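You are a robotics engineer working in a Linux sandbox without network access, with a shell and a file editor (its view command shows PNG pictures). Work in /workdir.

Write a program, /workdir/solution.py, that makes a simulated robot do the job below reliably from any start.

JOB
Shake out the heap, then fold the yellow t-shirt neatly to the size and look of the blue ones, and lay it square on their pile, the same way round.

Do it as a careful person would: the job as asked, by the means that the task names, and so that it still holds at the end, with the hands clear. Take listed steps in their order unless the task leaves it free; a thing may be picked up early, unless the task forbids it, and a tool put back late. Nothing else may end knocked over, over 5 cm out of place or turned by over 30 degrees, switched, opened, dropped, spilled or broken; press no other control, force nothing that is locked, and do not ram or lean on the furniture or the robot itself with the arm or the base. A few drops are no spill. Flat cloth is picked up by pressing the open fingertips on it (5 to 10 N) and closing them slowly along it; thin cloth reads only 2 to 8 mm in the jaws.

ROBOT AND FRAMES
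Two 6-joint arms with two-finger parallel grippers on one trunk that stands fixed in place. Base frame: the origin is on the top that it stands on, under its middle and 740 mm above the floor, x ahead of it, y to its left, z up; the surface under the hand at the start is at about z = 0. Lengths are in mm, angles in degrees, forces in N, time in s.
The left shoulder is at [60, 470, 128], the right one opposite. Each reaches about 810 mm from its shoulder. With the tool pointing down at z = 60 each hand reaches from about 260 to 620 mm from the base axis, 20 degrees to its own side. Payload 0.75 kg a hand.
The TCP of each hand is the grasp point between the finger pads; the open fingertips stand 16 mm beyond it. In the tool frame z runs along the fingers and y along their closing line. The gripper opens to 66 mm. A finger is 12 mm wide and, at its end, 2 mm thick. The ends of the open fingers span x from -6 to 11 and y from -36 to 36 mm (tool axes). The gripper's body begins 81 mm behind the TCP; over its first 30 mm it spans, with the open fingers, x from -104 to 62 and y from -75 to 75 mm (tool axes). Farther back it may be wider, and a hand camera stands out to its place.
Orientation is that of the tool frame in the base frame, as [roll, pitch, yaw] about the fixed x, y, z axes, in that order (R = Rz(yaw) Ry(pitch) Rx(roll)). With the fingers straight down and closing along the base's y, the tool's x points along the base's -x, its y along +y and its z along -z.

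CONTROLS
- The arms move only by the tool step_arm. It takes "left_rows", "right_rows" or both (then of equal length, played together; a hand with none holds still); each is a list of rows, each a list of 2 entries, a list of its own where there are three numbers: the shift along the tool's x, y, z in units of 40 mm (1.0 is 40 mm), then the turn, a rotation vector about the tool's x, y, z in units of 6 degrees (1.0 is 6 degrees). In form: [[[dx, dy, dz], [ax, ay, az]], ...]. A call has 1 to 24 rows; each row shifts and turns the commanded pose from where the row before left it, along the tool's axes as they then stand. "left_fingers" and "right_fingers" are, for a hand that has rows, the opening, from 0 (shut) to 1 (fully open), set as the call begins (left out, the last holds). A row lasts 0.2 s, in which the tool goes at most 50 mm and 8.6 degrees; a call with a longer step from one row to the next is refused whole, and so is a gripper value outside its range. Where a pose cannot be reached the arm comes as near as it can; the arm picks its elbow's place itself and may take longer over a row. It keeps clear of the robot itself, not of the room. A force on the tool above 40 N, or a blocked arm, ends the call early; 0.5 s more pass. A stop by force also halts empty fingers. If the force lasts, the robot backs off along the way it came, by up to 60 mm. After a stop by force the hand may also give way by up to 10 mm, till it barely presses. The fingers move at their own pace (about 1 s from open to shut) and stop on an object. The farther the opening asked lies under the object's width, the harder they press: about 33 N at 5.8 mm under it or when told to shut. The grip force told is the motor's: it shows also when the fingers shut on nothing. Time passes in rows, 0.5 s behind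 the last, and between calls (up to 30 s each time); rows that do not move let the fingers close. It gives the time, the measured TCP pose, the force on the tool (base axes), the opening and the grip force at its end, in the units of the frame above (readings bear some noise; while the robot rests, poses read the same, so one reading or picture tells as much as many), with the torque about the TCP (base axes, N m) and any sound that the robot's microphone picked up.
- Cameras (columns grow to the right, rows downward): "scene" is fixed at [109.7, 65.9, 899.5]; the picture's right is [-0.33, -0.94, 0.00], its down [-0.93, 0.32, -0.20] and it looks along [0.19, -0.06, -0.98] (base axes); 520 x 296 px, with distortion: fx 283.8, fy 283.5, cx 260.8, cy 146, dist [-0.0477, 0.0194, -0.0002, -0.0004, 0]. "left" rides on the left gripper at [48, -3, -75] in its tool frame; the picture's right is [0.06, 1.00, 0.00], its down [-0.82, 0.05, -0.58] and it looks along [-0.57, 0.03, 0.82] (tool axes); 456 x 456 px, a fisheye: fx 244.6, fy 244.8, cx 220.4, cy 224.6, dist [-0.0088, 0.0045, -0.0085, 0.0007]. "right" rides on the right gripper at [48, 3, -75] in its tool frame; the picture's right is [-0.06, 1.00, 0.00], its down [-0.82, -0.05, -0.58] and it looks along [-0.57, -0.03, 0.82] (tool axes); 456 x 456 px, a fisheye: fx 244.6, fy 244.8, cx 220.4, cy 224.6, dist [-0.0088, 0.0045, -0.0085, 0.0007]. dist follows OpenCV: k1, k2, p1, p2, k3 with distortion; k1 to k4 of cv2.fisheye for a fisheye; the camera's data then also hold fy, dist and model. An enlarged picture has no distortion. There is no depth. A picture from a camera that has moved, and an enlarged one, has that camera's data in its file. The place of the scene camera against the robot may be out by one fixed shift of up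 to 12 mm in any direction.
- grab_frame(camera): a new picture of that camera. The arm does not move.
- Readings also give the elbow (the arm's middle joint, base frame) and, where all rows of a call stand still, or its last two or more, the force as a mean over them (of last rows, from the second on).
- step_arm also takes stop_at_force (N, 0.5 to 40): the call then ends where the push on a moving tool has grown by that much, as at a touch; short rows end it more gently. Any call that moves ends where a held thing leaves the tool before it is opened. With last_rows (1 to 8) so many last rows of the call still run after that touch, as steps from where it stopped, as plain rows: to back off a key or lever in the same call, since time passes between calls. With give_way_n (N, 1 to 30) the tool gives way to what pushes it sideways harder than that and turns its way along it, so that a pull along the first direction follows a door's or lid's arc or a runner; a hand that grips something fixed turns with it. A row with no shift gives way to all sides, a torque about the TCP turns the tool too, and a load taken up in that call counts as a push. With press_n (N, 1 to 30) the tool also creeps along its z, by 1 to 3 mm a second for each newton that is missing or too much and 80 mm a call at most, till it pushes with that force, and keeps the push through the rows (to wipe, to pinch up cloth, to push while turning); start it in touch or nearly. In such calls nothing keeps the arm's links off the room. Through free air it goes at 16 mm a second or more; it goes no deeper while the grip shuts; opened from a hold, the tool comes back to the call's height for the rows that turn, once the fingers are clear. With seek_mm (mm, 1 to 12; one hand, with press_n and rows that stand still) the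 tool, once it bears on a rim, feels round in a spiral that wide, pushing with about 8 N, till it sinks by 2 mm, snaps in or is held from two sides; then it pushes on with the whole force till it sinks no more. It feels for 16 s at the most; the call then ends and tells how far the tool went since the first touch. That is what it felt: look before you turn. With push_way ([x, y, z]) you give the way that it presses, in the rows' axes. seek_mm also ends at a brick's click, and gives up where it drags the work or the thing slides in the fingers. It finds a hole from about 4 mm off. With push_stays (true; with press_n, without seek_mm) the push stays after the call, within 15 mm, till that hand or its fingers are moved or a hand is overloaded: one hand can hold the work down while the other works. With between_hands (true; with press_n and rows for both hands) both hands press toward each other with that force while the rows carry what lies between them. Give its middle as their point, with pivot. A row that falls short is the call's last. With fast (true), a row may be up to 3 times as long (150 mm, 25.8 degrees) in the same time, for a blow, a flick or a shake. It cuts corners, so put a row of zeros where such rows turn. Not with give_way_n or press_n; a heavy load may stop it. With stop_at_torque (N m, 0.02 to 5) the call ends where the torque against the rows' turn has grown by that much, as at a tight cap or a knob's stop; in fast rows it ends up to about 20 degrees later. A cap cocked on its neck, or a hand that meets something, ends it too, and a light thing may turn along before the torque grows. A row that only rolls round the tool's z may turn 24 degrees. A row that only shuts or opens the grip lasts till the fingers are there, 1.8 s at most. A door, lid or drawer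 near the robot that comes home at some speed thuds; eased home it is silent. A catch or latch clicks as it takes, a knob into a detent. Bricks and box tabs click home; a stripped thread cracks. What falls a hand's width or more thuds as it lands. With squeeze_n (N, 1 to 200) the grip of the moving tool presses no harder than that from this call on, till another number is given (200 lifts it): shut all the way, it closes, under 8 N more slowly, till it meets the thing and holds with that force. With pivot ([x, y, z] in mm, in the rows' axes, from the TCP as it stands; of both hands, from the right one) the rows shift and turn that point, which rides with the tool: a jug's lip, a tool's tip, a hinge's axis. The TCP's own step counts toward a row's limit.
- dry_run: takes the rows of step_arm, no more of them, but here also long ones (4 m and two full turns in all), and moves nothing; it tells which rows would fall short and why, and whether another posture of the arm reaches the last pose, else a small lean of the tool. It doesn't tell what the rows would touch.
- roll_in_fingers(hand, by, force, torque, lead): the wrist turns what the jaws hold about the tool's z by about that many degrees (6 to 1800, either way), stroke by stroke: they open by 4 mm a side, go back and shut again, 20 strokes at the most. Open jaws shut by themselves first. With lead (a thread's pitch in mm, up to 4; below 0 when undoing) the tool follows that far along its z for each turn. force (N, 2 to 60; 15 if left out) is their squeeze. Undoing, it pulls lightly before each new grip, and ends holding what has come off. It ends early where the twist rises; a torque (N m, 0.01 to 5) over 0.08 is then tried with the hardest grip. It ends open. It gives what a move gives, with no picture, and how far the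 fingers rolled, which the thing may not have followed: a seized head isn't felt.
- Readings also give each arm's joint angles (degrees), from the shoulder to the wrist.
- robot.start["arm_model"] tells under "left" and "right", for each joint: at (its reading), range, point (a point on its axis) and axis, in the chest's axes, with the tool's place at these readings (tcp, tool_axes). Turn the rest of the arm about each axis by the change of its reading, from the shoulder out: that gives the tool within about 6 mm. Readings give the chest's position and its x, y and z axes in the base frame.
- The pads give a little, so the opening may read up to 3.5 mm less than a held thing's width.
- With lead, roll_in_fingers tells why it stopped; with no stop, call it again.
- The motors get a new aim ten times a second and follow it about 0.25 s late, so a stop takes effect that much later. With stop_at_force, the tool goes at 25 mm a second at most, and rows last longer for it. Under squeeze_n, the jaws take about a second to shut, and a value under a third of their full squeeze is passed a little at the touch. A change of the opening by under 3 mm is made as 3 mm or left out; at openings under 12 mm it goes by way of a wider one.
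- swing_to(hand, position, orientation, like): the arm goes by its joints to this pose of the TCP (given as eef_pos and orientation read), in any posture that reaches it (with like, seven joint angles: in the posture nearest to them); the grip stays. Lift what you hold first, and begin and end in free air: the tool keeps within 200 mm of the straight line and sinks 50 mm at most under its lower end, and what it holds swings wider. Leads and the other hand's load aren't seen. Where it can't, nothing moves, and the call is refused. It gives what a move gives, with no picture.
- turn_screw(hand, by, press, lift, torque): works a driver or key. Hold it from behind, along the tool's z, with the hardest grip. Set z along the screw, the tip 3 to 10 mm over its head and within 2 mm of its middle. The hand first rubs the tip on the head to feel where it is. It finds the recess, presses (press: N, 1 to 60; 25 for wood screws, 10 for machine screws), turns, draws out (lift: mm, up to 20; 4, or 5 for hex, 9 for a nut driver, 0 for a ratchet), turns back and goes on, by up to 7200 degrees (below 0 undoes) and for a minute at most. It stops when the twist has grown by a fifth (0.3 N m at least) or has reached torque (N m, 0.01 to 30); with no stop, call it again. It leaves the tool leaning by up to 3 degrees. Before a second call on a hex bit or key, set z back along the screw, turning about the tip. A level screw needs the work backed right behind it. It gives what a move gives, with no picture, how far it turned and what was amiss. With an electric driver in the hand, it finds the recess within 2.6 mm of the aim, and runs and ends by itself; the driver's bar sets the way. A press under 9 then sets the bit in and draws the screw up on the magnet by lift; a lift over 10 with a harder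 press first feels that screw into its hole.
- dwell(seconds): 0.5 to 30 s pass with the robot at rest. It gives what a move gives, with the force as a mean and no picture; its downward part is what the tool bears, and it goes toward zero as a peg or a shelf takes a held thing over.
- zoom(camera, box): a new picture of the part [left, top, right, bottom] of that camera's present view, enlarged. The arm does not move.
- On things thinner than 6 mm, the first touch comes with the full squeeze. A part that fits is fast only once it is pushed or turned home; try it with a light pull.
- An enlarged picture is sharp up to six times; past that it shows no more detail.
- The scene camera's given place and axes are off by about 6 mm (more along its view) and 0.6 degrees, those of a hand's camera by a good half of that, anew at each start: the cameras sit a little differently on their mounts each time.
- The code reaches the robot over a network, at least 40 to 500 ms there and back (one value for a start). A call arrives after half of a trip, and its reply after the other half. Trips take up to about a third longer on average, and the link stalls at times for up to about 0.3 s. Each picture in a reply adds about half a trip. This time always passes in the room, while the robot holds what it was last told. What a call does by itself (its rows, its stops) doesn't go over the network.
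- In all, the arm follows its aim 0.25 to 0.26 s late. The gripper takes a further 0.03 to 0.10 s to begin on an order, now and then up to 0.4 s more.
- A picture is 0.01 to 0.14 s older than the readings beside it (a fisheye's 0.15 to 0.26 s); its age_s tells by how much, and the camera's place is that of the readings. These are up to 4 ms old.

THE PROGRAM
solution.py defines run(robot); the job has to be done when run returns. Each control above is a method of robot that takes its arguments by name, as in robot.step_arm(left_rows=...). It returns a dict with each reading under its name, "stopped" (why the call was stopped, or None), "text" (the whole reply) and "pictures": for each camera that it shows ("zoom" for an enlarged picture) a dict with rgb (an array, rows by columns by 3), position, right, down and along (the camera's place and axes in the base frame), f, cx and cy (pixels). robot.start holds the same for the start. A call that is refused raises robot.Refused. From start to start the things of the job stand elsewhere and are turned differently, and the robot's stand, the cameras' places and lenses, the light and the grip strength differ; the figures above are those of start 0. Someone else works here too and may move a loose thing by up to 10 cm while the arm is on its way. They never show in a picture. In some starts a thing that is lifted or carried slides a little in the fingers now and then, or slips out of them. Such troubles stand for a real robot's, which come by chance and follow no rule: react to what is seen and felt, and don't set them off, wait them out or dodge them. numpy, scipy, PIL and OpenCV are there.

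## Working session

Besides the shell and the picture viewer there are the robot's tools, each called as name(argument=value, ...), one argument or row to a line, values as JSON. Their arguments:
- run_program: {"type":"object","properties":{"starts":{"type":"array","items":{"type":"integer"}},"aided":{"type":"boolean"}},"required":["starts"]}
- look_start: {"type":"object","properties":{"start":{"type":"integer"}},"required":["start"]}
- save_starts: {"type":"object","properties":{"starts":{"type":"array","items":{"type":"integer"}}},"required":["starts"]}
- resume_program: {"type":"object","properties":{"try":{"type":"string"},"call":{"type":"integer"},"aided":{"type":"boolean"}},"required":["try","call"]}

Start 0 reads:
time_s: 0.0
left_eef_pos: [356.1, 218.1, 234.7]
left_orientation: [179.2, -1.0, 179.7]
left_force: [0.5, -0.4, 0.1]
left_torque: [-0.02, -0.01, -0.02]
left_grip_width: 66.1
left_grip_force: 0.1
left_joint angles: [40.4, 6.6, 0.0, 80.4, 0.1, 94.2, 40.1]
left_elbow: [132.0, 408.9, 418.9]
right_eef_pos: [322.9, -141.0, 269.9]
right_orientation: [-179.0, -0.9, -179.5]
right_force: [0.0, 1.1, 0.1]
right_torque: [-0.01, -0.02, 0.0]
right_grip_width: 66.1
right_grip_force: 0.1
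right_joint angles: [51.4, 14.6, 0.0, 62.7, 0.1, 104.1, 50.8]
right_elbow: [142.8, -366.1, 403.1]
chest position: [-0.1, 0.1, 128.0]
chest axes: [[1.0, -0.0002, 0.0], [0.0002, 1.0, 0.0], [0.0, 0.0, 1.0]]
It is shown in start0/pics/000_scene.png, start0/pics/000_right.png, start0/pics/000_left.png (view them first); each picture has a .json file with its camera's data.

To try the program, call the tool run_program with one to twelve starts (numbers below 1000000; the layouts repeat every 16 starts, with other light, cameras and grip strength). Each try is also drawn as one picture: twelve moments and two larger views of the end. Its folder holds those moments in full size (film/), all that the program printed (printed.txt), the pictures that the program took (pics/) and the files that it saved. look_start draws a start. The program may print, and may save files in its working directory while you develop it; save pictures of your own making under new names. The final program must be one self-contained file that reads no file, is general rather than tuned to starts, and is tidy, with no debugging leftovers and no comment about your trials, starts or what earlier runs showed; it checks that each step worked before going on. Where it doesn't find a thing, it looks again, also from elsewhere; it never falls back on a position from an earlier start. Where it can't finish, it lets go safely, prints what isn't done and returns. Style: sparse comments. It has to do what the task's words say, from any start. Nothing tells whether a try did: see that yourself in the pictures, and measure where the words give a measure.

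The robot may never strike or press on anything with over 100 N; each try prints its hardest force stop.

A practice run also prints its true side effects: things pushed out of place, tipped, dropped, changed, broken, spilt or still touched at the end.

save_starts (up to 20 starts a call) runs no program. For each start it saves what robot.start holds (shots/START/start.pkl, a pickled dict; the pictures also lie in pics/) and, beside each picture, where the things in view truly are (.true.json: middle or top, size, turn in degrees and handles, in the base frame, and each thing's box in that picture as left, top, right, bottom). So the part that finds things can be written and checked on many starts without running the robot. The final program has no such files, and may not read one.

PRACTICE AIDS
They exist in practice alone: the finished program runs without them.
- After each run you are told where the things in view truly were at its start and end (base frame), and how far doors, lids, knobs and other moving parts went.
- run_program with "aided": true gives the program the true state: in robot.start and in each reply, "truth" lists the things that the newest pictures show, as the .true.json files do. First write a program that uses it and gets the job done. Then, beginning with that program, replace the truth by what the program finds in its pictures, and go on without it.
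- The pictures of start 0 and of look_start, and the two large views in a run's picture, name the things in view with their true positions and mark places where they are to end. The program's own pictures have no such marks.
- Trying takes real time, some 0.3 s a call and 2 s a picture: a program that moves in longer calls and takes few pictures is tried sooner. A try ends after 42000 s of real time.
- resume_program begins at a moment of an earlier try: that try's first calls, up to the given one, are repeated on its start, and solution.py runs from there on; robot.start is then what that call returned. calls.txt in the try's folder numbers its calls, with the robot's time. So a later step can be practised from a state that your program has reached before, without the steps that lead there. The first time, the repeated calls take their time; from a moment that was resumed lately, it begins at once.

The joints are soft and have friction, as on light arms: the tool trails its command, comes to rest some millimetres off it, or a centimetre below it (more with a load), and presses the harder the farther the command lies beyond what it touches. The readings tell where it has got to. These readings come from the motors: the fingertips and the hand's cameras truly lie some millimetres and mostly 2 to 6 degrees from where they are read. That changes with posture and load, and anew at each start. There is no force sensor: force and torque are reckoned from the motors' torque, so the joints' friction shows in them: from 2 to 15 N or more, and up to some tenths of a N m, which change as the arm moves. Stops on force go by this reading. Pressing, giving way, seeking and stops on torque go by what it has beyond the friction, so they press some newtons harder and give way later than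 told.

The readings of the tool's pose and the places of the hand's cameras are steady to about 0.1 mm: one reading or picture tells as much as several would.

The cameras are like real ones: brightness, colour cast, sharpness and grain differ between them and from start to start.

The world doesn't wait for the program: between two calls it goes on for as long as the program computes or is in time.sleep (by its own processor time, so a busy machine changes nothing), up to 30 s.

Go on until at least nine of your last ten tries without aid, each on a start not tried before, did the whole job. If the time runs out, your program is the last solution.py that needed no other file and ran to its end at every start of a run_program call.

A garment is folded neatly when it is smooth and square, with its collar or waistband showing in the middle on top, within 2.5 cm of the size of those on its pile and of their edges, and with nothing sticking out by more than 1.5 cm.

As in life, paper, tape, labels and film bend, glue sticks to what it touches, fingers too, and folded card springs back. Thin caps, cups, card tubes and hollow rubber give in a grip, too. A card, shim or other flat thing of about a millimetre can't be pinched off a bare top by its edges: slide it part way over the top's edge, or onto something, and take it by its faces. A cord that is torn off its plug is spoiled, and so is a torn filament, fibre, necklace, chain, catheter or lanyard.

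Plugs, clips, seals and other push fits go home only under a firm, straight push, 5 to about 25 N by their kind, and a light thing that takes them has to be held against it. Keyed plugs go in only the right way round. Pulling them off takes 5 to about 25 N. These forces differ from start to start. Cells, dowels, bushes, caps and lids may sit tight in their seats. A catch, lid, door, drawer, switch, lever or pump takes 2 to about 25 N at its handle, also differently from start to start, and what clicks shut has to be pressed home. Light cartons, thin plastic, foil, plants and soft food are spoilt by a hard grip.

```bash
cd /workdir; ls -laR . | head -50; for f in start0/pics/*.json; do echo $f; cat $f; echo; done; nproc; free -g; python3 -c "import cv2, scipy, numpy; print(cv2.__version__, scipy.__version__, numpy.__version__)"; python3 --version
```

```text
.:
total 16
drwxr-xr-x  4 agent agent 4096 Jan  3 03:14 .
drwxr-xr-x 22 root  root  4096 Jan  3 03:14 ..
drwxr-xr-x  2 agent agent 4096 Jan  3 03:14 pics
drwxr-xr-x  3 agent agent 4096 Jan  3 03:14 start0

./pics:
total 8
drwxr-xr-x 2 agent agent 4096 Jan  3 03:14 .
drwxr-xr-x 4 agent agent 4096 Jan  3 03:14 ..

./start0:
total 12
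drwxr-xr-x 3 agent agent 4096 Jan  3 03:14 .
drwxr-xr-x 4 agent agent 4096 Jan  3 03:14 ..
drwxr-xr-x 2 agent agent 4096 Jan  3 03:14 pics

./start0/pics:
total 792
drwxr-xr-x 2 agent agent   4096 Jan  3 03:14 .
drwxr-xr-x 3 agent agent   4096 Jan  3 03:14 ..
-rw-r--r-- 1 agent agent    269 Jan  1  1970 000_left.json
-rw-r--r-- 1 agent agent 259011 Jan  1  1970 000_left.png
-rw-r--r-- 1 agent agent    274 Jan  1  1970 000_right.json
-rw-r--r-- 1 agent agent 290504 Jan  1  1970 000_right.png
-rw-r--r-- 1 agent agent    274 Jan  1  1970 000_scene.json
-rw-r--r-- 1 agent agent 235249 Jan  1  1970 000_scene.png
start0/pics/000_left.json
{"position": [309.1, 214.7, 310.3], "right": [-0.0532, 0.9985, 0.0139], "down": [0.8268, 0.0362, 0.5613], "along": [0.56, 0.0413, -0.8275], "f": 244.6, "cx": 220.4, "cy": 224.6, "fy": 244.8, "dist": [-0.0088, 0.0045, -0.0085, 0.0007], "model": "fisheye", "age_s": 0.22}
start0/pics/000_right.json
{"position": [275.9, -137.5, 346.0], "right": [0.0523, 0.9984, -0.0186], "down": [0.826, -0.0328, 0.5628], "along": [0.5614, -0.0448, -0.8264], "f": 244.6, "cx": 220.4, "cy": 224.6, "fy": 244.8, "dist": [-0.0088, 0.0045, -0.0085, 0.0007], "model": "fisheye", "age_s": 0.173}
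start0/pics/000_scene.json
{"position": [109.7, 65.9, 899.5], "right": [-0.3281, -0.9446, 0.0], "down": [-0.926, 0.3217, -0.1975], "along": [0.1865, -0.0648, -0.9803], "f": 283.8, "cx": 260.8, "cy": 146.0, "fy": 283.5, "dist": [-0.0477, 0.0194, -0.0002, -0.0004, 0], "model": "radial", "age_s": 0.073}
2
               total        used        free      shared  buff/cache   available
Mem:               3           0           3           0           0           3
Swap:              0           0           0
4.12.0 1.16.1 2.3.5
Python 3.13.15
```

View /workdir/start0/pics/000_scene.png

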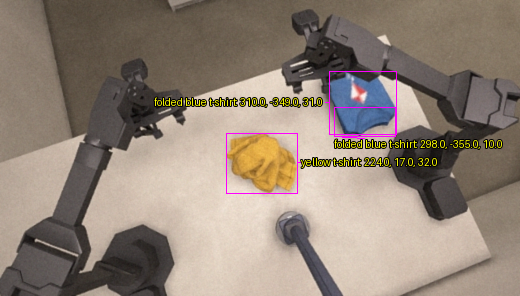

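View /workdir/start0/pics/000_left.png

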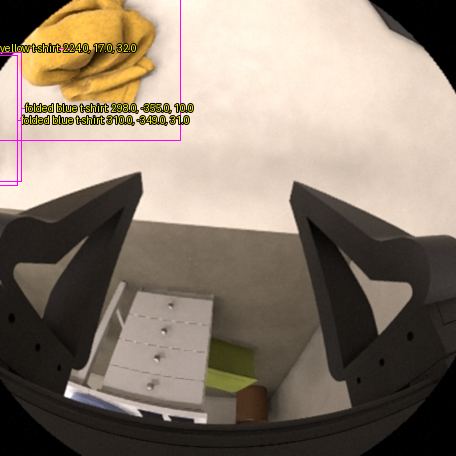

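View /workdir/start0/pics/000_right.png

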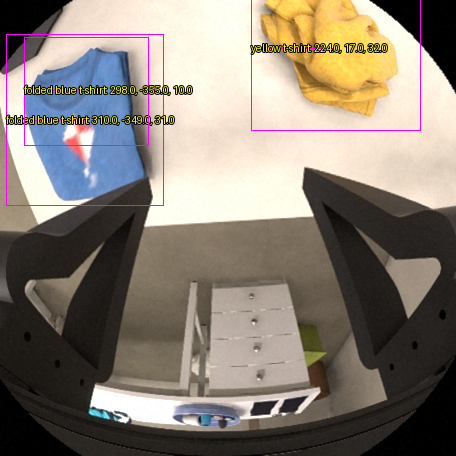

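save_starts(
  starts=[0,1,2,3,4,5,6,7,8,9,10,11,12,13,14,15],
)

```text
shots/0: start.pkl, pics/000_scene.true.json, pics/000_right.true.json, pics/000_left.true.json
shots/1: start.pkl, pics/000_scene.true.json, pics/000_right.true.json, pics/000_left.true.json
shots/2: start.pkl, pics/000_scene.true.json, pics/000_right.true.json, pics/000_left.true.json
shots/3: start.pkl, pics/000_scene.true.json, pics/000_right.true.json, pics/000_left.true.json
shots/4: start.pkl, pics/000_scene.true.json, pics/000_right.true.json, pics/000_left.true.json
shots/5: start.pkl, pics/000_scene.true.json, pics/000_right.true.json, pics/000_left.true.json
shots/6: start.pkl, pics/000_scene.true.json, pics/000_right.true.json, pics/000_left.true.json
shots/7: start.pkl, pics/000_scene.true.json, pics/000_right.true.json, pics/000_left.true.json
shots/8: start.pkl, pics/000_scene.true.json, pics/000_right.true.json, pics/000_left.true.json
shots/9: start.pkl, pics/000_scene.true.json, pics/000_right.true.json, pics/000_left.true.json
shots/10: start.pkl, pics/000_scene.true.json, pics/000_right.true.json, pics/000_left.true.json
shots/11: start.pkl, pics/000_scene.true.json, pics/000_right.true.json, pics/000_left.true.json
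shots/12: start.pkl, pics/000_scene.true.json, pics/000_right.true.json, pics/000_left.true.json
shots/13: start.pkl, pics/000_scene.true.json, pics/000_right.true.json, pics/000_left.true.json
shots/14: start.pkl, pics/000_scene.true.json, pics/000_right.true.json, pics/000_left.true.json
shots/15: start.pkl, pics/000_scene.true.json, pics/000_right.true.json, pics/000_left.true.json
```

look_start(
  start=1,
)

```text
time_s: 0.0
left_eef_pos: [331.1, 120.7, 236.6]
left_orientation: [179.1, -0.7, 179.6]
left_force: [0.2, 0.7, -1.2]
left_torque: [0.02, -0.02, 0.01]
left_grip_width: 66.0
left_grip_force: 0.1
left_joint angles: [52.2, 17.9, 0.0, 64.2, 0.0, 99.1, 51.8]
left_elbow: [151.0, 351.9, 395.1]
right_eef_pos: [353.1, -222.1, 237.0]
right_orientation: [-179.2, -1.0, -179.8]
right_force: [-0.3, 0.1, 0.4]
right_torque: [-0.03, 0.04, 0.02]
right_grip_width: 66.0
right_grip_force: 0.1
right_joint angles: [40.2, 5.7, 0.0, 81.3, 0.1, 94.4, 39.9]
right_elbow: [128.2, -413.0, 420.9]
chest position: [-0.1, -0.0, 128.0]
chest axes: [[1.0, -0.0002, 0.0], [0.0002, 1.0, 0.0], [0.0, 0.0, 1.0]]
pictures: runs/002_start1/pics/000_scene.png, runs/002_start1/pics/000_right.png, runs/002_start1/pics/000_left.png
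```

```bash
cd /workdir; ls -R shots/0; cat shots/0/pics/000_scene.true.json; echo; python3 -c "
import pickle, json
d=pickle.load(open('shots/0/start.pkl','rb'))
for k,v in d.items():
    if k=='pictures':
        for c,p in v.items(): print(c,{kk:(vv.shape if kk=='rgb' else vv) for kk,vv in p.items()})
    else: print(k, repr(v)[:3000])
for s in range(16):
    t=json.load(open(f'shots/{s}/pics/000_scene.true.json'))
    print(s, t)
"
```

```text
shots/0:
pics
start.pkl

shots/0/pics:
000_left.json
000_left.png
000_left.true.json
000_right.json
000_right.png
000_right.true.json
000_scene.json
000_scene.png
000_scene.true.json
{"time_s": 0.0, "things": [{"name": "yellow t-shirt", "centre": [224.0, 17.0, 32.0], "corners": [[324.0, 88.0, 4.0], [275.0, 118.0, 4.0], [107.0, -31.0, 8.0], [180.0, -82.0, 2.0]], "top_z": 111.0, "own_corners": [[220.0, 96.0, 1.0], [228.0, 24.0, 1.0], [126.0, -32.0, 1.0], [301.0, 72.0, 1.0]], "lies_open": 0.21, "neck": [202.0, -67.0, 5.0], "box": [226, 133, 297, 193]}, {"name": "folded blue t-shirt", "centre": [310.0, -349.0, 31.0], "size": [189.0, 229.0, 21.0], "yaw": 93.0, "tilt": 0, "foot_top_z": [21.0, 42.0], "box": [329, 71, 396, 134]}, {"name": "folded blue t-shirt", "centre": [298.0, -355.0, 10.0], "size": [189.0, 229.0, 21.0], "yaw": 91.0, "tilt": 0, "foot_top_z": [-2.0, 22.0], "box": [334, 107, 395, 136]}]}
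stopped None
text 'time_s: 0.0\nleft_eef_pos: [356.1, 218.1, 234.7]\nleft_orientation: [179.2, -1.0, 179.7]\nleft_force: [0.5, -0.4, 0.1]\nleft_torque: [-0.02, -0.01, -0.02]\nleft_grip_width: 66.1\nleft_grip_force: 0.1\nleft_joint angles: [40.4, 6.6, 0.0, 80.4, 0.1, 94.2, 40.1]\nleft_elbow: [132.0, 408.9, 418.9]\nright_eef_pos: [322.9, -141.0, 269.9]\nright_orientation: [-179.0, -0.9, -179.5]\nright_force: [0.0, 1.1, 0.1]\nright_torque: [-0.01, -0.02, 0.0]\nright_grip_width: 66.1\nright_grip_force: 0.1\nright_joint angles: [51.4, 14.6, 0.0, 62.7, 0.1, 104.1, 50.8]\nright_elbow: [142.8, -366.1, 403.1]\nchest position: [-0.1, 0.1, 128.0]\nchest axes: [[1.0, -0.0002, 0.0], [0.0002, 1.0, 0.0], [0.0, 0.0, 1.0]]'
time_s 0.0
left_eef_pos [356.1, 218.1, 234.7]
left_orientation [179.2, -1.0, 179.7]
left_force [0.5, -0.4, 0.1]
left_torque [-0.02, -0.01, -0.02]
left_grip_width 66.1
left_grip_force 0.1
left_joint angles [40.4, 6.6, 0.0, 80.4, 0.1, 94.2, 40.1]
left_elbow [132.0, 408.9, 418.9]
right_eef_pos [322.9, -141.0, 269.9]
right_orientation [-179.0, -0.9, -179.5]
right_force [0.0, 1.1, 0.1]
right_torque [-0.01, -0.02, 0.0]
right_grip_width 66.1
right_grip_force 0.1
right_joint angles [51.4, 14.6, 0.0, 62.7, 0.1, 104.1, 50.8]
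right_elbow [142.8, -366.1, 403.1]
chest position [-0.1, 0.1, 128.0]
chest axes [[1.0, -0.0002, 0.0], [0.0002, 1.0, 0.0], [0.0, 0.0, 1.0]]
scene {'position': array([109.7,  65.9, 899.5]), 'right': array([-0.3281, -0.9446,  0.    ]), 'down': array([-0.926 ,  0.3217, -0.1975]), 'along': array([ 0.1865, -0.0648, -0.9803]), 'f': 283.8, 'cx': 260.8, 'cy': 146.0, 'fy': 283.5, 'dist': array([-0.0477,  0.0194, -0.0002, -0.0004,  0.    ]), 'model': 'radial', 'age_s': 0.073, 'rgb': (296, 520, 3)}
right {'position': array([ 275.9, -137.5,  346. ]), 'right': array([ 0.0523,  0.9984, -0.0186]), 'down': array([ 0.826 , -0.0328,  0.5628]), 'along': array([ 0.5614, -0.0448, -0.8264]), 'f': 244.6, 'cx': 220.4, 'cy': 224.6, 'fy': 244.8, 'dist': array([-0.0088,  0.0045, -0.0085,  0.0007]), 'model': 'fisheye', 'age_s': 0.173, 'rgb': (456, 456, 3)}
left {'position': array([309.1, 214.7, 310.3]), 'right': array([-0.0532,  0.9985,  0.0139]), 'down': array([0.8268, 0.0362, 0.5613]), 'along': array([ 0.56  ,  0.0413, -0.8275]), 'f': 244.6, 'cx': 220.4, 'cy': 224.6, 'fy': 244.8, 'dist': array([-0.0088,  0.0045, -0.0085,  0.0007]), 'model': 'fisheye', 'age_s': 0.22, 'rgb': (456, 456, 3)}
arm_model {'left': {'at': [40.36, 6.63, 0.0, 80.43, 0.06, 94.22, 40.05], 'range': [[-175.0, 175.0], [-104.0, 70.0], [0.0, 0.0], [2.0, 178.0], [-175.0, 175.0], [-105.0, 126.0], [-175.0, 175.0]], 'point': [[60.0, 470.0, -48.0], [60.0, 470.0, 0.0], [60.0, 470.0, 0.0], [131.5, 409.2, 291.1], [283.7, 279.9, 301.4], [359.8, 215.2, 306.5], [357.9, 216.6, 201.8]], 'axis': [[0.0, 0.0, -1.0], [0.6476, 0.762, 0.0], [0.0, 0.0, 0.0], [0.6476, 0.762, 0.0], [-0.761, 0.6468, -0.0513], [0.6477, 0.7619, -0.0011], [0.0177, -0.0137, 0.9998]], 'slides': [False, False, False, False, False, False, False], 'tcp': [356.3, 217.9, 106.8], 'tool_axes':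 [[-0.9998, 0.0046, 0.017], [0.0048, 0.9999, 0.0136], [-0.0169, 0.0137, -0.9998]]}, 'right': {'at': [51.36, 14.57, 0.0, 62.69, 0.09, 104.07, 50.82], 'range': [[-175.0, 175.0], [-104.0, 70.0], [0.0, 0.0], [2.0, 178.0], [-175.0, 175.0], [-105.0, 126.0], [-175.0, 175.0]], 'point': [[60.0, -470.0, -48.0], [60.0, -470.0, 0.0], [60.0, -470.0, 0.0], [143.1, -366.0, 275.4], [265.0, -213.7, 319.5], [325.9, -137.5, 341.5], [324.2, -139.3, 236.8]], 'axis': [[0.0, 0.0, 1.0], [-0.7811, 0.6245, 0.0], [0.0, 0.0, 0.0], [-0.7811, 0.6245, 0.0], [0.6091, 0.7618, 0.2204], [-0.7813, 0.6242, 0.0015], [-0.0157, -0.0172, -0.9997]], 'slides': [False, False, False, False, False, False, False], 'tcp': [322.8, -140.9, 141.8], 'tool_axes': [[-0.9998, -0.0088, 0.0151], [-0.0091, 0.9998, -0.0171], [-0.0149, -0.0172, -0.9997]]}}
0 {'time_s': 0.0, 'things': [{'name': 'yellow t-shirt', 'centre': [224.0, 17.0, 32.0], 'corners': [[324.0, 88.0, 4.0], [275.0, 118.0, 4.0], [107.0, -31.0, 8.0], [180.0, -82.0, 2.0]], 'top_z': 111.0, 'own_corners': [[220.0, 96.0, 1.0], [228.0, 24.0, 1.0], [126.0, -32.0, 1.0], [301.0, 72.0, 1.0]], 'lies_open': 0.21, 'neck': [202.0, -67.0, 5.0], 'box': [226, 133, 297, 193]}, {'name': 'folded blue t-shirt', 'centre': [310.0, -349.0, 31.0], 'size': [189.0, 229.0, 21.0], 'yaw': 93.0, 'tilt': 0, 'foot_top_z': [21.0, 42.0], 'box': [329, 71, 396, 134]}, {'name': 'folded blue t-shirt', 'centre': [298.0, -355.0, 10.0], 'size': [189.0, 229.0, 21.0], 'yaw': 91.0, 'tilt': 0, 'foot_top_z': [-2.0, 22.0], 'box': [334, 107, 395, 136]}]}
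1 {'time_s': 0.0, 'things': [{'name': 'yellow t-shirt', 'centre': [252.0, -30.0, 35.0], 'corners': [[372.0, -24.0, 11.0], [280.0, 76.0, 2.0], [159.0, -29.0, 7.0], [243.0, -134.0, 7.0]], 'top_z': 117.0, 'own_corners': [[208.0, -23.0, 1.0], [258.0, -3.0, 2.0], [368.0, -21.0, 1.0], [212.0, -88.0, 1.0]], 'lies_open': 0.18, 'neck': [282.0, -31.0, 56.0], 'box': [195, 154, 289, 228]}, {'name': 'folded blue t-shirt', 'centre': [339.0, -425.0, 31.0], 'size': [189.0, 229.0, 21.0], 'yaw': 81.0, 'tilt': 0, 'foot_top_z': [21.0, 42.0], 'box': [257, 16, 353, 95]}, {'name': 'folded blue t-shirt', 'centre': [329.0, -422.0, 10.0], 'size': [189.0, 229.0, 21.0], 'yaw': 79.0, 'tilt': 0, 'foot_top_z': [-2.0, 22.0], 'box': [262, 54, 355, 100]}]}
2 {'time_s': 0.0, 'things': [{'name': 'yellow t-shirt', 'centre': [274.0, -33.0, 32.0], 'corners': [[374.0, 38.0, 4.0], [325.0, 68.0, 4.0], [157.0, -81.0, 8.0], [230.0, -132.0, 2.0]], 'top_z': 111.0, 'own_corners': [[270.0, 46.0, 1.0], [278.0, -26.0, 1.0], [176.0, -82.0, 1.0], [351.0, 22.0, 1.0]], 'lies_open': 0.21, 'neck': [252.0, -117.0, 5.0], 'box': [272, 119, 353, 220]}, {'name': 'folded blue t-shirt', 'centre': [305.0, -359.0, 31.0], 'size': [189.0, 229.0, 21.0], 'yaw': 115.0, 'tilt': 0, 'foot_top_z': [21.0, 42.0], 'box': [361, 224, 427, 300]}, {'name': 'folded blue t-shirt', 'centre': [298.0, -365.0, 10.0], 'size': [189.0, 229.0, 21.0], 'yaw': 112.0, 'tilt': 0, 'foot_top_z': [-2.0, 22.0], 'box': [359, 274, 376, 300]}]}
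3 {'time_s': 0.0, 'things': [{'name': 'yellow t-shirt', 'centre': [224.0, 17.0, 32.0], 'corners': [[324.0, 88.0, 4.0], [275.0, 118.0, 4.0], [107.0, -31.0, 8.0], [180.0, -82.0, 2.0]], 'top_z': 111.0, 'own_corners': [[220.0, 96.0, 1.0], [228.0, 24.0, 1.0], [126.0, -32.0, 1.0], [301.0, 72.0, 1.0]], 'lies_open': 0.21, 'neck': [202.0, -67.0, 5.0], 'box': [205, 131, 295, 203]}, {'name': 'folded blue t-shirt', 'centre': [325.0, -299.0, 31.0], 'size': [189.0, 229.0, 21.0], 'yaw': 111.0, 'tilt': 0, 'foot_top_z': [21.0, 42.0], 'box': [284, 46, 381, 117]}, {'name': 'folded blue t-shirt', 'centre': [317.0, -307.0, 10.0], 'size': [189.0, 229.0, 21.0], 'yaw': 108.0, 'tilt': 0, 'foot_top_z': [-2.0, 22.0], 'box': [317, 67, 382, 120]}]}
4 {'time_s': 0.0, 'things': [{'name': 'yellow t-shirt', 'centre': [202.0, 20.0, 35.0], 'corners': [[322.0, 26.0, 11.0], [230.0, 126.0, 2.0], [109.0, 21.0, 7.0], [193.0, -84.0, 7.0]], 'top_z': 117.0, 'own_corners': [[158.0, 27.0, 1.0], [208.0, 47.0, 2.0], [318.0, 29.0, 1.0], [162.0, -38.0, 1.0]], 'lies_open': 0.18, 'neck': [232.0, 19.0, 56.0], 'box': [189, 101, 281, 184]}, {'name': 'folded blue t-shirt', 'centre': [308.0, -346.0, 31.0], 'size': [189.0, 229.0, 21.0], 'yaw': 117.0, 'tilt': 0, 'foot_top_z': [21.0, 42.0], 'box': [303, 10, 409, 97]}, {'name': 'folded blue t-shirt', 'centre': [302.0, -351.0, 10.0], 'size': [189.0, 229.0, 21.0], 'yaw': 114.0, 'tilt': 0, 'foot_top_z': [-2.0, 22.0], 'box': [315, 44, 409, 99]}]}
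5 {'time_s': 0.0, 'things': [{'name': 'yellow t-shirt', 'centre': [202.0, 20.0, 35.0], 'corners': [[322.0, 26.0, 11.0], [230.0, 126.0, 2.0], [109.0, 21.0, 7.0], [193.0, -84.0, 7.0]], 'top_z': 117.0, 'own_corners': [[158.0, 27.0, 1.0], [208.0, 47.0, 2.0], [318.0, 29.0, 1.0], [162.0, -38.0, 1.0]], 'lies_open': 0.18, 'neck': [232.0, 19.0, 56.0], 'box': [241, 130, 320, 220]}, {'name': 'folded blue t-shirt', 'centre': [330.0, -344.0, 31.0], 'size': [189.0, 229.0, 21.0], 'yaw': 85.0, 'tilt': 0, 'foot_top_z': [21.0, 42.0], 'box': [369, 221, 497, 300]}, {'name': 'folded blue t-shirt', 'centre': [320.0, -343.0, 10.0], 'size': [189.0, 229.0, 21.0], 'yaw': 83.0, 'tilt': 0, 'foot_top_z': [-2.0, 22.0], 'box': [366, 264, 381, 300]}]}
6 {'time_s': 0.0, 'things': [{'name': 'yellow t-shirt', 'centre': [228.0, 20.0, 35.0], 'corners': [[321.0, 19.0, 7.0], [237.0, 124.0, 7.0], [108.0, 14.0, 11.0], [200.0, -86.0, 2.0]], 'top_z': 117.0, 'own_corners': [[272.0, 13.0, 1.0], [222.0, -7.0, 2.0], [112.0, 10.0, 1.0], [268.0, 78.0, 1.0]], 'lies_open': 0.18, 'neck': [198.0, 21.0, 56.0], 'box': [213, 103, 302, 197]}, {'name': 'folded blue t-shirt', 'centre': [305.0, -332.0, 31.0], 'size': [189.0, 229.0, 21.0], 'yaw': 66.0, 'tilt': 0, 'foot_top_z': [21.0, 42.0], 'box': [360, 79, 458, 179]}, {'name': 'folded blue t-shirt', 'centre': [296.0, -337.0, 10.0], 'size': [189.0, 229.0, 21.0], 'yaw': 64.0, 'tilt': 0, 'foot_top_z': [-2.0, 22.0], 'box': [358, 123, 459, 186]}]}
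7 {'time_s': 0.0, 'things': [{'name': 'yellow t-shirt', 'centre': [256.0, -27.0, 32.0], 'corners': [[373.0, 20.0, 8.0], [300.0, 72.0, 2.0], [156.0, -98.0, 4.0], [205.0, -128.0, 4.0]], 'top_z': 111.0, 'own_corners': [[260.0, -106.0, 1.0], [252.0, -34.0, 1.0], [354.0, 22.0, 1.0], [179.0, -82.0, 1.0]], 'lies_open': 0.21, 'neck': [278.0, 57.0, 5.0], 'box': [221, 89, 309, 180]}, {'name': 'folded blue t-shirt', 'centre': [304.0, -425.0, 31.0], 'size': [189.0, 229.0, 21.0], 'yaw': 100.0, 'tilt': 0, 'foot_top_z': [21.0, 42.0], 'box': [390, 65, 489, 163]}, {'name': 'folded blue t-shirt', 'centre': [293.0, -437.0, 10.0], 'size': [189.0, 229.0, 21.0], 'yaw': 98.0, 'tilt': 0, 'foot_top_z': [-2.0, 22.0], 'box': [393, 92, 485, 166]}]}
8 {'time_s': 0.0, 'things': [{'name': 'yellow t-shirt', 'centre': [252.0, 20.0, 35.0], 'corners': [[372.0, 26.0, 11.0], [280.0, 126.0, 2.0], [159.0, 21.0, 7.0], [243.0, -84.0, 7.0]], 'top_z': 117.0, 'own_corners': [[208.0, 27.0, 1.0], [258.0, 47.0, 2.0], [368.0, 29.0, 1.0], [212.0, -38.0, 1.0]], 'lies_open': 0.18, 'neck': [282.0, 19.0, 56.0], 'box': [214, 95, 308, 185]}, {'name': 'folded blue t-shirt', 'centre': [268.0, -294.0, 31.0], 'size': [189.0, 229.0, 21.0], 'yaw': 123.0, 'tilt': 0, 'foot_top_z': [21.0, 42.0], 'box': [344, 80, 458, 185]}, {'name': 'folded blue t-shirt', 'centre': [263.0, -299.0, 10.0], 'size': [189.0, 229.0, 21.0], 'yaw': 120.0, 'tilt': 0, 'foot_top_z': [-2.0, 22.0], 'box': [353, 127, 457, 188]}]}
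9 {'time_s': 0.0, 'things': [{'name': 'yellow t-shirt', 'centre': [252.0, -30.0, 35.0], 'corners': [[372.0, -24.0, 11.0], [280.0, 76.0, 2.0], [159.0, -29.0, 7.0], [243.0, -134.0, 7.0]], 'top_z': 117.0, 'own_corners': [[208.0, -23.0, 1.0], [258.0, -3.0, 2.0], [368.0, -21.0, 1.0], [212.0, -88.0, 1.0]], 'lies_open': 0.18, 'neck': [282.0, -31.0, 56.0], 'box': [230, 99, 315, 182]}, {'name': 'folded blue t-shirt', 'centre': [307.0, -360.0, 31.0], 'size': [189.0, 229.0, 21.0], 'yaw': 86.0, 'tilt': 0, 'foot_top_z': [21.0, 42.0], 'box': [368, 76, 445, 163]}, {'name': 'folded blue t-shirt', 'centre': [297.0, -359.0, 10.0], 'size': [189.0, 229.0, 21.0], 'yaw': 84.0, 'tilt': 0, 'foot_top_z': [-2.0, 22.0], 'box': [368, 128, 442, 167]}]}
10 {'time_s': 0.0, 'things': [{'name': 'yellow t-shirt', 'centre': [202.0, 20.0, 35.0], 'corners': [[322.0, 26.0, 11.0], [230.0, 126.0, 2.0], [109.0, 21.0, 7.0], [193.0, -84.0, 7.0]], 'top_z': 117.0, 'own_corners': [[158.0, 27.0, 1.0], [208.0, 47.0, 2.0], [318.0, 29.0, 1.0], [162.0, -38.0, 1.0]], 'lies_open': 0.18, 'neck': [232.0, 19.0, 56.0], 'box': [220, 100, 293, 174]}, {'name': 'folded blue t-shirt', 'centre': [283.0, -318.0, 31.0], 'size': [189.0, 229.0, 21.0], 'yaw': 118.0, 'tilt': 0, 'foot_top_z': [21.0, 42.0], 'box': [333, 75, 419, 158]}, {'name': 'folded blue t-shirt', 'centre': [276.0, -323.0, 10.0], 'size': [189.0, 229.0, 21.0], 'yaw': 115.0, 'tilt': 0, 'foot_top_z': [-2.0, 22.0], 'box': [349, 129, 418, 159]}]}
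11 {'time_s': 0.0, 'things': [{'name': 'yellow t-shirt', 'centre': [252.0, -30.0, 35.0], 'corners': [[372.0, -24.0, 11.0], [280.0, 76.0, 2.0], [159.0, -29.0, 7.0], [243.0, -134.0, 7.0]], 'top_z': 117.0, 'own_corners': [[208.0, -23.0, 1.0], [258.0, -3.0, 2.0], [368.0, -21.0, 1.0], [212.0, -88.0, 1.0]], 'lies_open': 0.18, 'neck': [282.0, -31.0, 56.0], 'box': [172, 146, 265, 232]}, {'name': 'folded blue t-shirt', 'centre': [316.0, -422.0, 31.0], 'size': [189.0, 229.0, 21.0], 'yaw': 79.0, 'tilt': 0, 'foot_top_z': [21.0, 42.0], 'box': [212, -5, 308, 74]}, {'name': 'folded blue t-shirt', 'centre': [306.0, -420.0, 10.0], 'size': [189.0, 229.0, 21.0], 'yaw': 76.0, 'tilt': 0, 'foot_top_z': [-2.0, 22.0], 'box': [234, 18, 310, 78]}]}
12 {'time_s': 0.0, 'things': [{'name': 'yellow t-shirt', 'centre': [224.0, 17.0, 32.0], 'corners': [[324.0, 88.0, 4.0], [275.0, 118.0, 4.0], [107.0, -31.0, 8.0], [180.0, -82.0, 2.0]], 'top_z': 111.0, 'own_corners': [[220.0, 96.0, 1.0], [228.0, 24.0, 1.0], [126.0, -32.0, 1.0], [301.0, 72.0, 1.0]], 'lies_open': 0.21, 'neck': [202.0, -67.0, 5.0], 'box': [229, 90, 328, 175]}, {'name': 'folded blue t-shirt', 'centre': [323.0, -369.0, 31.0], 'size': [189.0, 229.0, 21.0], 'yaw': 72.0, 'tilt': 0, 'foot_top_z': [21.0, 42.0], 'box': [387, 31, 470, 87]}, {'name': 'folded blue t-shirt', 'centre': [313.0, -370.0, 10.0], 'size': [189.0, 229.0, 21.0], 'yaw': 69.0, 'tilt': 0, 'foot_top_z': [-2.0, 22.0], 'box': [385, 47, 467, 93]}]}
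13 {'time_s': 0.0, 'things': [{'name': 'yellow t-shirt', 'centre': [274.0, 17.0, 32.0], 'corners': [[374.0, 88.0, 4.0], [325.0, 118.0, 4.0], [157.0, -31.0, 8.0], [230.0, -82.0, 2.0]], 'top_z': 111.0, 'own_corners': [[270.0, 96.0, 1.0], [278.0, 24.0, 1.0], [176.0, -32.0, 1.0], [351.0, 72.0, 1.0]], 'lies_open': 0.21, 'neck': [252.0, -67.0, 5.0], 'box': [217, 98, 316, 182]}, {'name': 'folded blue t-shirt', 'centre': [273.0, -326.0, 31.0], 'size': [189.0, 229.0, 21.0], 'yaw': 93.0, 'tilt': 0, 'foot_top_z': [21.0, 42.0], 'box': [361, 50, 464, 149]}, {'name': 'folded blue t-shirt', 'centre': [261.0, -332.0, 10.0], 'size': [189.0, 229.0, 21.0], 'yaw': 90.0, 'tilt': 0, 'foot_top_z': [-2.0, 22.0], 'box': [367, 85, 462, 153]}]}
14 {'time_s': 0.0, 'things': [{'name': 'yellow t-shirt', 'centre': [206.0, 23.0, 32.0], 'corners': [[323.0, 70.0, 8.0], [250.0, 122.0, 2.0], [106.0, -48.0, 4.0], [155.0, -78.0, 4.0]], 'top_z': 111.0, 'own_corners': [[210.0, -56.0, 1.0], [202.0, 16.0, 1.0], [304.0, 72.0, 1.0], [129.0, -32.0, 1.0]], 'lies_open': 0.21, 'neck': [228.0, 107.0, 5.0], 'box': [227, 121, 282, 196]}, {'name': 'folded blue t-shirt', 'centre': [325.0, -353.0, 31.0], 'size': [189.0, 229.0, 21.0], 'yaw': 88.0, 'tilt': 0, 'foot_top_z': [21.0, 42.0], 'box': [339, 134, 414, 202]}, {'name': 'folded blue t-shirt', 'centre': [315.0, -353.0, 10.0], 'size': [189.0, 229.0, 21.0], 'yaw': 85.0, 'tilt': 0, 'foot_top_z': [-2.0, 22.0], 'box': [338, 165, 413, 206]}]}
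15 {'time_s': 0.0, 'things': [{'name': 'yellow t-shirt', 'centre': [228.0, 20.0, 35.0], 'corners': [[321.0, 19.0, 7.0], [237.0, 124.0, 7.0], [108.0, 14.0, 11.0], [200.0, -86.0, 2.0]], 'top_z': 117.0, 'own_corners': [[272.0, 13.0, 1.0], [222.0, -7.0, 2.0], [112.0, 10.0, 1.0], [268.0, 78.0, 1.0]], 'lies_open': 0.18, 'neck': [198.0, 21.0, 56.0], 'box': [222, 87, 312, 179]}, {'name': 'folded blue t-shirt', 'centre': [254.0, -301.0, 31.0], 'size': [189.0, 229.0, 21.0], 'yaw': 86.0, 'tilt': 0, 'foot_top_z': [21.0, 42.0], 'box': [364, 75, 450, 178]}, {'name': 'folded blue t-shirt', 'centre': [244.0, -301.0, 10.0], 'size': [189.0, 229.0, 21.0], 'yaw': 84.0, 'tilt': 0, 'foot_top_z': [-2.0, 22.0], 'box': [363, 136, 444, 182]}]}
```

```bash
cd /workdir; mkdir -p tmp; python3 -c "
import pickle, numpy as np, cv2
ims=[]
for s in range(16):
    d=pickle.load(open(f'shots/{s}/start.pkl','rb'))
    im=d['pictures']['scene']['rgb'].copy()
    cv2.putText(im,str(s),(5,25),0,0.8,(255,0,0),2)
    ims.append(im)
rows=[np.hstack(ims[i*4:i*4+4]) for i in range(4)]
cv2.imwrite('tmp/m.png',np.vstack(rows)[:,:,::-1])
"
```

```text
(no output)
```

View /workdir/tmp/m.png

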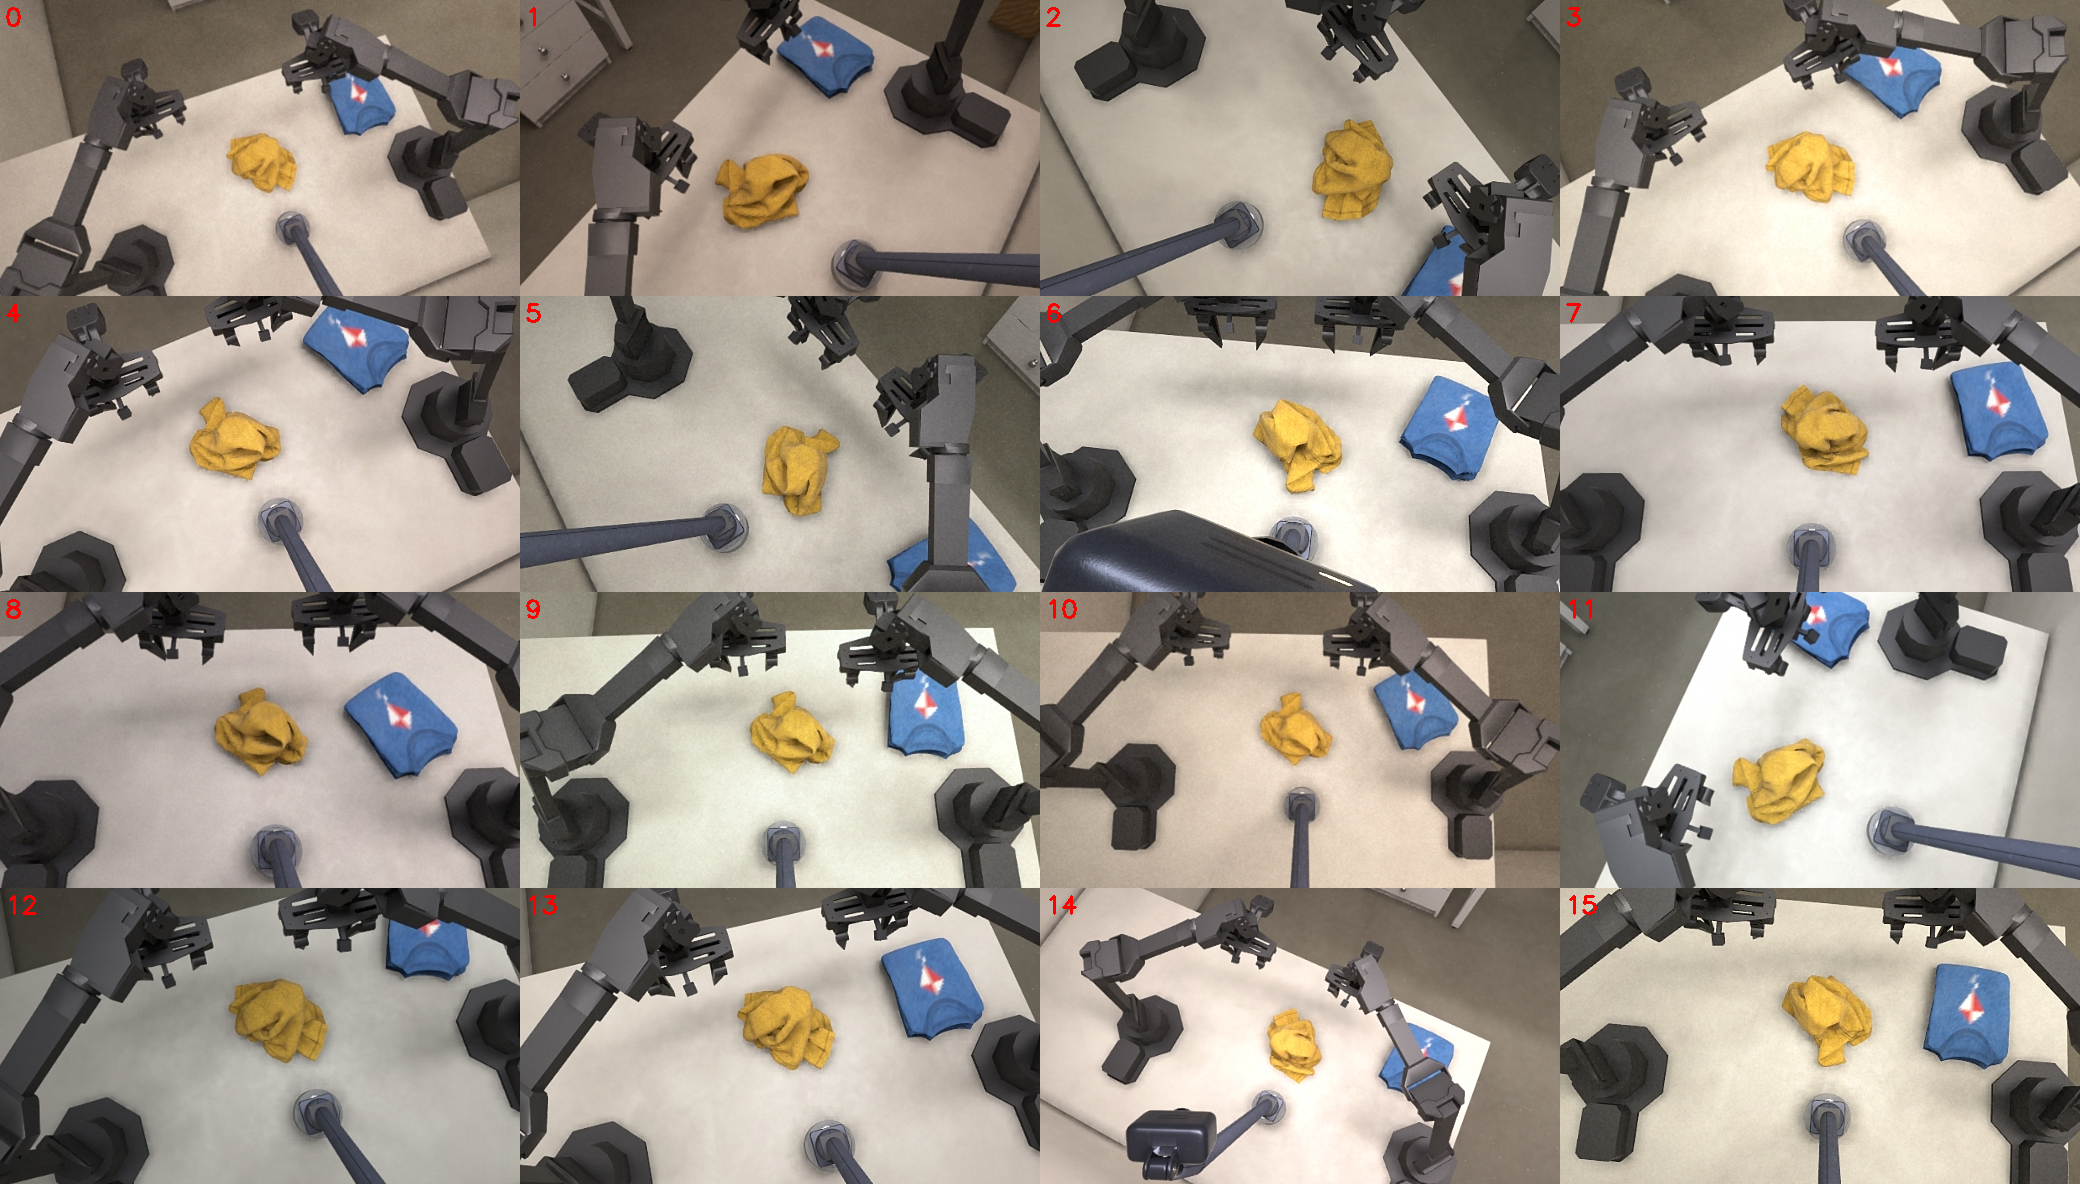

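```bash
cd /workdir; mkdir -p dev; cat > dev/cam.py <<'EOF'
import numpy as np, cv2
def project(p, P):
    P=np.asarray(P,float)
    d=P-np.asarray(p['position'],float)
    x=d@np.asarray(p['right']); y=d@np.asarray(p['down']); z=d@np.asarray(p['along'])
    f=p['f']; fy=p.get('fy',f); k=p.get('dist')
    if p.get('model')=='fisheye':
        r=np.hypot(x,y)+1e-9; th=np.arctan2(r,z)
        td=th*(1+k[0]*th**2+k[1]*th**4+k[2]*th**6+k[3]*th**8)
        u=x/r*td; v=y/r*td; ok=th<1.25
    else:
        zz=np.maximum(z,1e-3); u=x/zz; v=y/zz; ok=z>1
        if k is not None and len(k):
            r2=u*u+v*v; ok&=r2<2.5
            g=1+k[0]*r2+k[1]*r2*r2+k[4]*r2**3
            u,v=u*g+2*k[2]*u*v+k[3]*(r2+2*u*u), v*g+k[2]*(r2+2*v*v)+2*k[3]*u*v
    return np.stack([u*f+p['cx'],v*fy+p['cy']],-1),ok
def top(p,x0=-450,x1=650,y0=-750,y1=950,res=2.0,z=0):
    xs=np.arange(x1,x0,-res); ys=np.arange(y1,y0,-res)
    X,Y=np.meshgrid(xs,ys,indexing='ij')
    uv,ok=project(p,np.stack([X,Y,np.full_like(X,z)],-1))
    uv[~ok]=-10
    return cv2.remap(p['rgb'],uv[...,0].astype('f4'),uv[...,1].astype('f4'),cv2.INTER_CUBIC)
EOF
python3 -c "
import sys; sys.path.insert(0,'dev')
import pickle, numpy as np, cv2
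from cam import *
ims=[]
for s in range(16):
    d=pickle.load(open(f'shots/{s}/start.pkl','rb'))
    p=d['pictures']['scene']
    print(s,p['position'],p['along'],p['f'],p['rgb'].shape,d['left_eef_pos'],d['right_eef_pos'], d['chest position'], d['arm_model']['left']['point'][1],d['arm_model']['right']['point'][1])
    im=top(p,res=3.4)
    for x in range(-400,700,100): cv2.line(im,(0,int((650-x)/3.4)),(im.shape[1],int((650-x)/3.4)),(0,255,0) if x==0 else (0,120,0),1)
    for y in range(-700,1000,100): cv2.line(im,(int((950-y)/3.4),0),(int((950-y)/3.4),im.shape[0]),(0,255,0) if y==0 else (0,120,0),1)
    cv2.putText(im,str(s),(5,25),0,0.8,(255,0,0),2)
    ims.append(im)
rows=[np.hstack(ims[i*4:i*4+4]) for i in range(4)]
cv2.imwrite('tmp/m.png',np.vstack(rows)[:,:,::-1])
"
```

```text
0 [109.7  65.9 899.5] [ 0.1865 -0.0648 -0.9803] 283.8 (296, 520, 3) [356.1, 218.1, 234.7] [322.9, -141.0, 269.9] [-0.1, 0.1, 128.0] [60.0, 470.0, 0.0] [60.0, -470.0, 0.0]
1 [ 57.7 179.9 836.6] [ 0.2505 -0.3563 -0.9002] 381.3 (296, 520, 3) [331.1, 120.7, 236.6] [353.1, -222.1, 237.0] [-0.1, -0.0, 128.0] [60.0, 470.0, 0.0] [60.0, -470.0, 0.0]
2 [115.7 -76.5 856.7] [ 0.1181  0.1835 -0.9759] 381.3 (296, 520, 3) [332.6, 117.9, 233.8] [294.8, -193.8, 268.0] [-0.2, 0.1, 127.9] [60.0, 470.0, 0.0] [60.0, -470.0, 0.0]
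3 [ 94.3  58.8 884.7] [ 0.1577 -0.0958 -0.9828] 352.7 (296, 520, 3) [352.6, 224.1, 234.5] [338.4, -94.4, 233.5] [0.0, 0.1, 128.0] [60.0, 470.0, 0.0] [60.0, -470.0, 0.0]
4 [ 47.   23.1 866.8] [ 0.1499 -0.0657 -0.9865] 365.8 (296, 520, 3) [312.9, 163.9, 237.1] [338.3, -94.2, 235.5] [-0.1, -0.0, 127.8] [60.0, 470.0, 0.0] [60.0, -470.0, 0.0]
5 [  49.2 -146.3  845.2] [ 0.1886  0.2762 -0.9424] 381.3 (296, 520, 3) [323.0, 142.5, 237.1] [344.7, -67.8, 235.3] [0.1, 0.0, 128.0] [60.0, 470.0, 0.0] [60.0, -470.0, 0.0]
6 [-99.3 -27.2 806.6] [ 0.3949  0.0466 -0.9175] 381.3 (296, 520, 3) [327.1, 133.2, 236.0] [341.7, -82.8, 235.3] [0.1, 0.1, 127.8] [60.0, 470.0, 0.0] [60.0, -470.0, 0.0]
7 [ -8.7 -18.6 839.4] [ 0.2738 -0.0053 -0.9618] 381.3 (296, 520, 3) [328.1, 132.1, 233.7] [305.7, -176.1, 234.7] [0.1, -0.1, 128.0] [60.0, 470.0, 0.0] [60.0, -470.0, 0.0]
8 [-72.6  38.4 808. ] [ 0.3858 -0.0107 -0.9225] 381.3 (296, 520, 3) [314.9, 159.7, 236.5] [333.1, -111.5, 235.5] [0.0, 0.1, 128.0] [60.0, 470.0, 0.0] [60.0, -470.0, 0.0]
9 [ 41.2  15.  841.8] [ 0.2416 -0.0053 -0.9704] 348.6 (296, 520, 3) [345.6, 70.5, 235.4] [306.1, -175.6, 237.2] [-0.1, -0.0, 128.1] [60.0, 470.0, 0.0] [60.0, -470.0, 0.0]
10 [ 99.4   4.5 901.6] [ 0.1021  0.0017 -0.9948] 308.4 (296, 520, 3) [350.1, 227.9, 236.9] [335.1, -106.6, 235.6] [0.2, -0.0, 128.0] [60.0, 470.0, 0.0] [60.0, -470.0, 0.0]
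11 [145.3  66.8 859.5] [ 0.0822 -0.234  -0.9688] 381.3 (296, 520, 3) [335.7, 108.3, 235.8] [292.8, -199.0, 280.4] [-0.1, 0.1, 127.8] [60.0, 470.0, 0.0] [60.0, -470.0, 0.0]
12 [ 56.6 100.7 849.2] [ 0.1591 -0.0476 -0.9861] 381.3 (296, 520, 3) [301.6, 184.7, 259.8] [278.7, -70.5, 284.5] [0.1, -0.0, 127.8] [60.0, 470.0, 0.0] [60.0, -470.0, 0.0]
13 [ 37.4  95.2 837.4] [ 0.2519 -0.0667 -0.9654] 381.3 (296, 520, 3) [310.8, 169.6, 254.6] [329.0, -126.9, 234.4] [0.0, -0.2, 127.9] [60.0, 470.0, 0.0] [60.0, -470.0, 0.0]
14 [ -66.  -132.3 1185.6] [ 0.2509  0.1238 -0.9601] 381.3 (296, 520, 3) [298.5, 191.9, 294.8] [338.6, -92.5, 233.3] [0.0, 0.2, 128.1] [60.0, 470.0, 0.0] [60.0, -470.0, 0.0]
15 [ 48.8  30.2 871. ] [ 0.1491  0.0135 -0.9887] 381.3 (296, 520, 3) [298.0, 190.7, 278.1] [331.0, -119.7, 236.5] [0.0, -0.0, 128.1] [60.0, 470.0, 0.0] [60.0, -470.0, 0.0]
```

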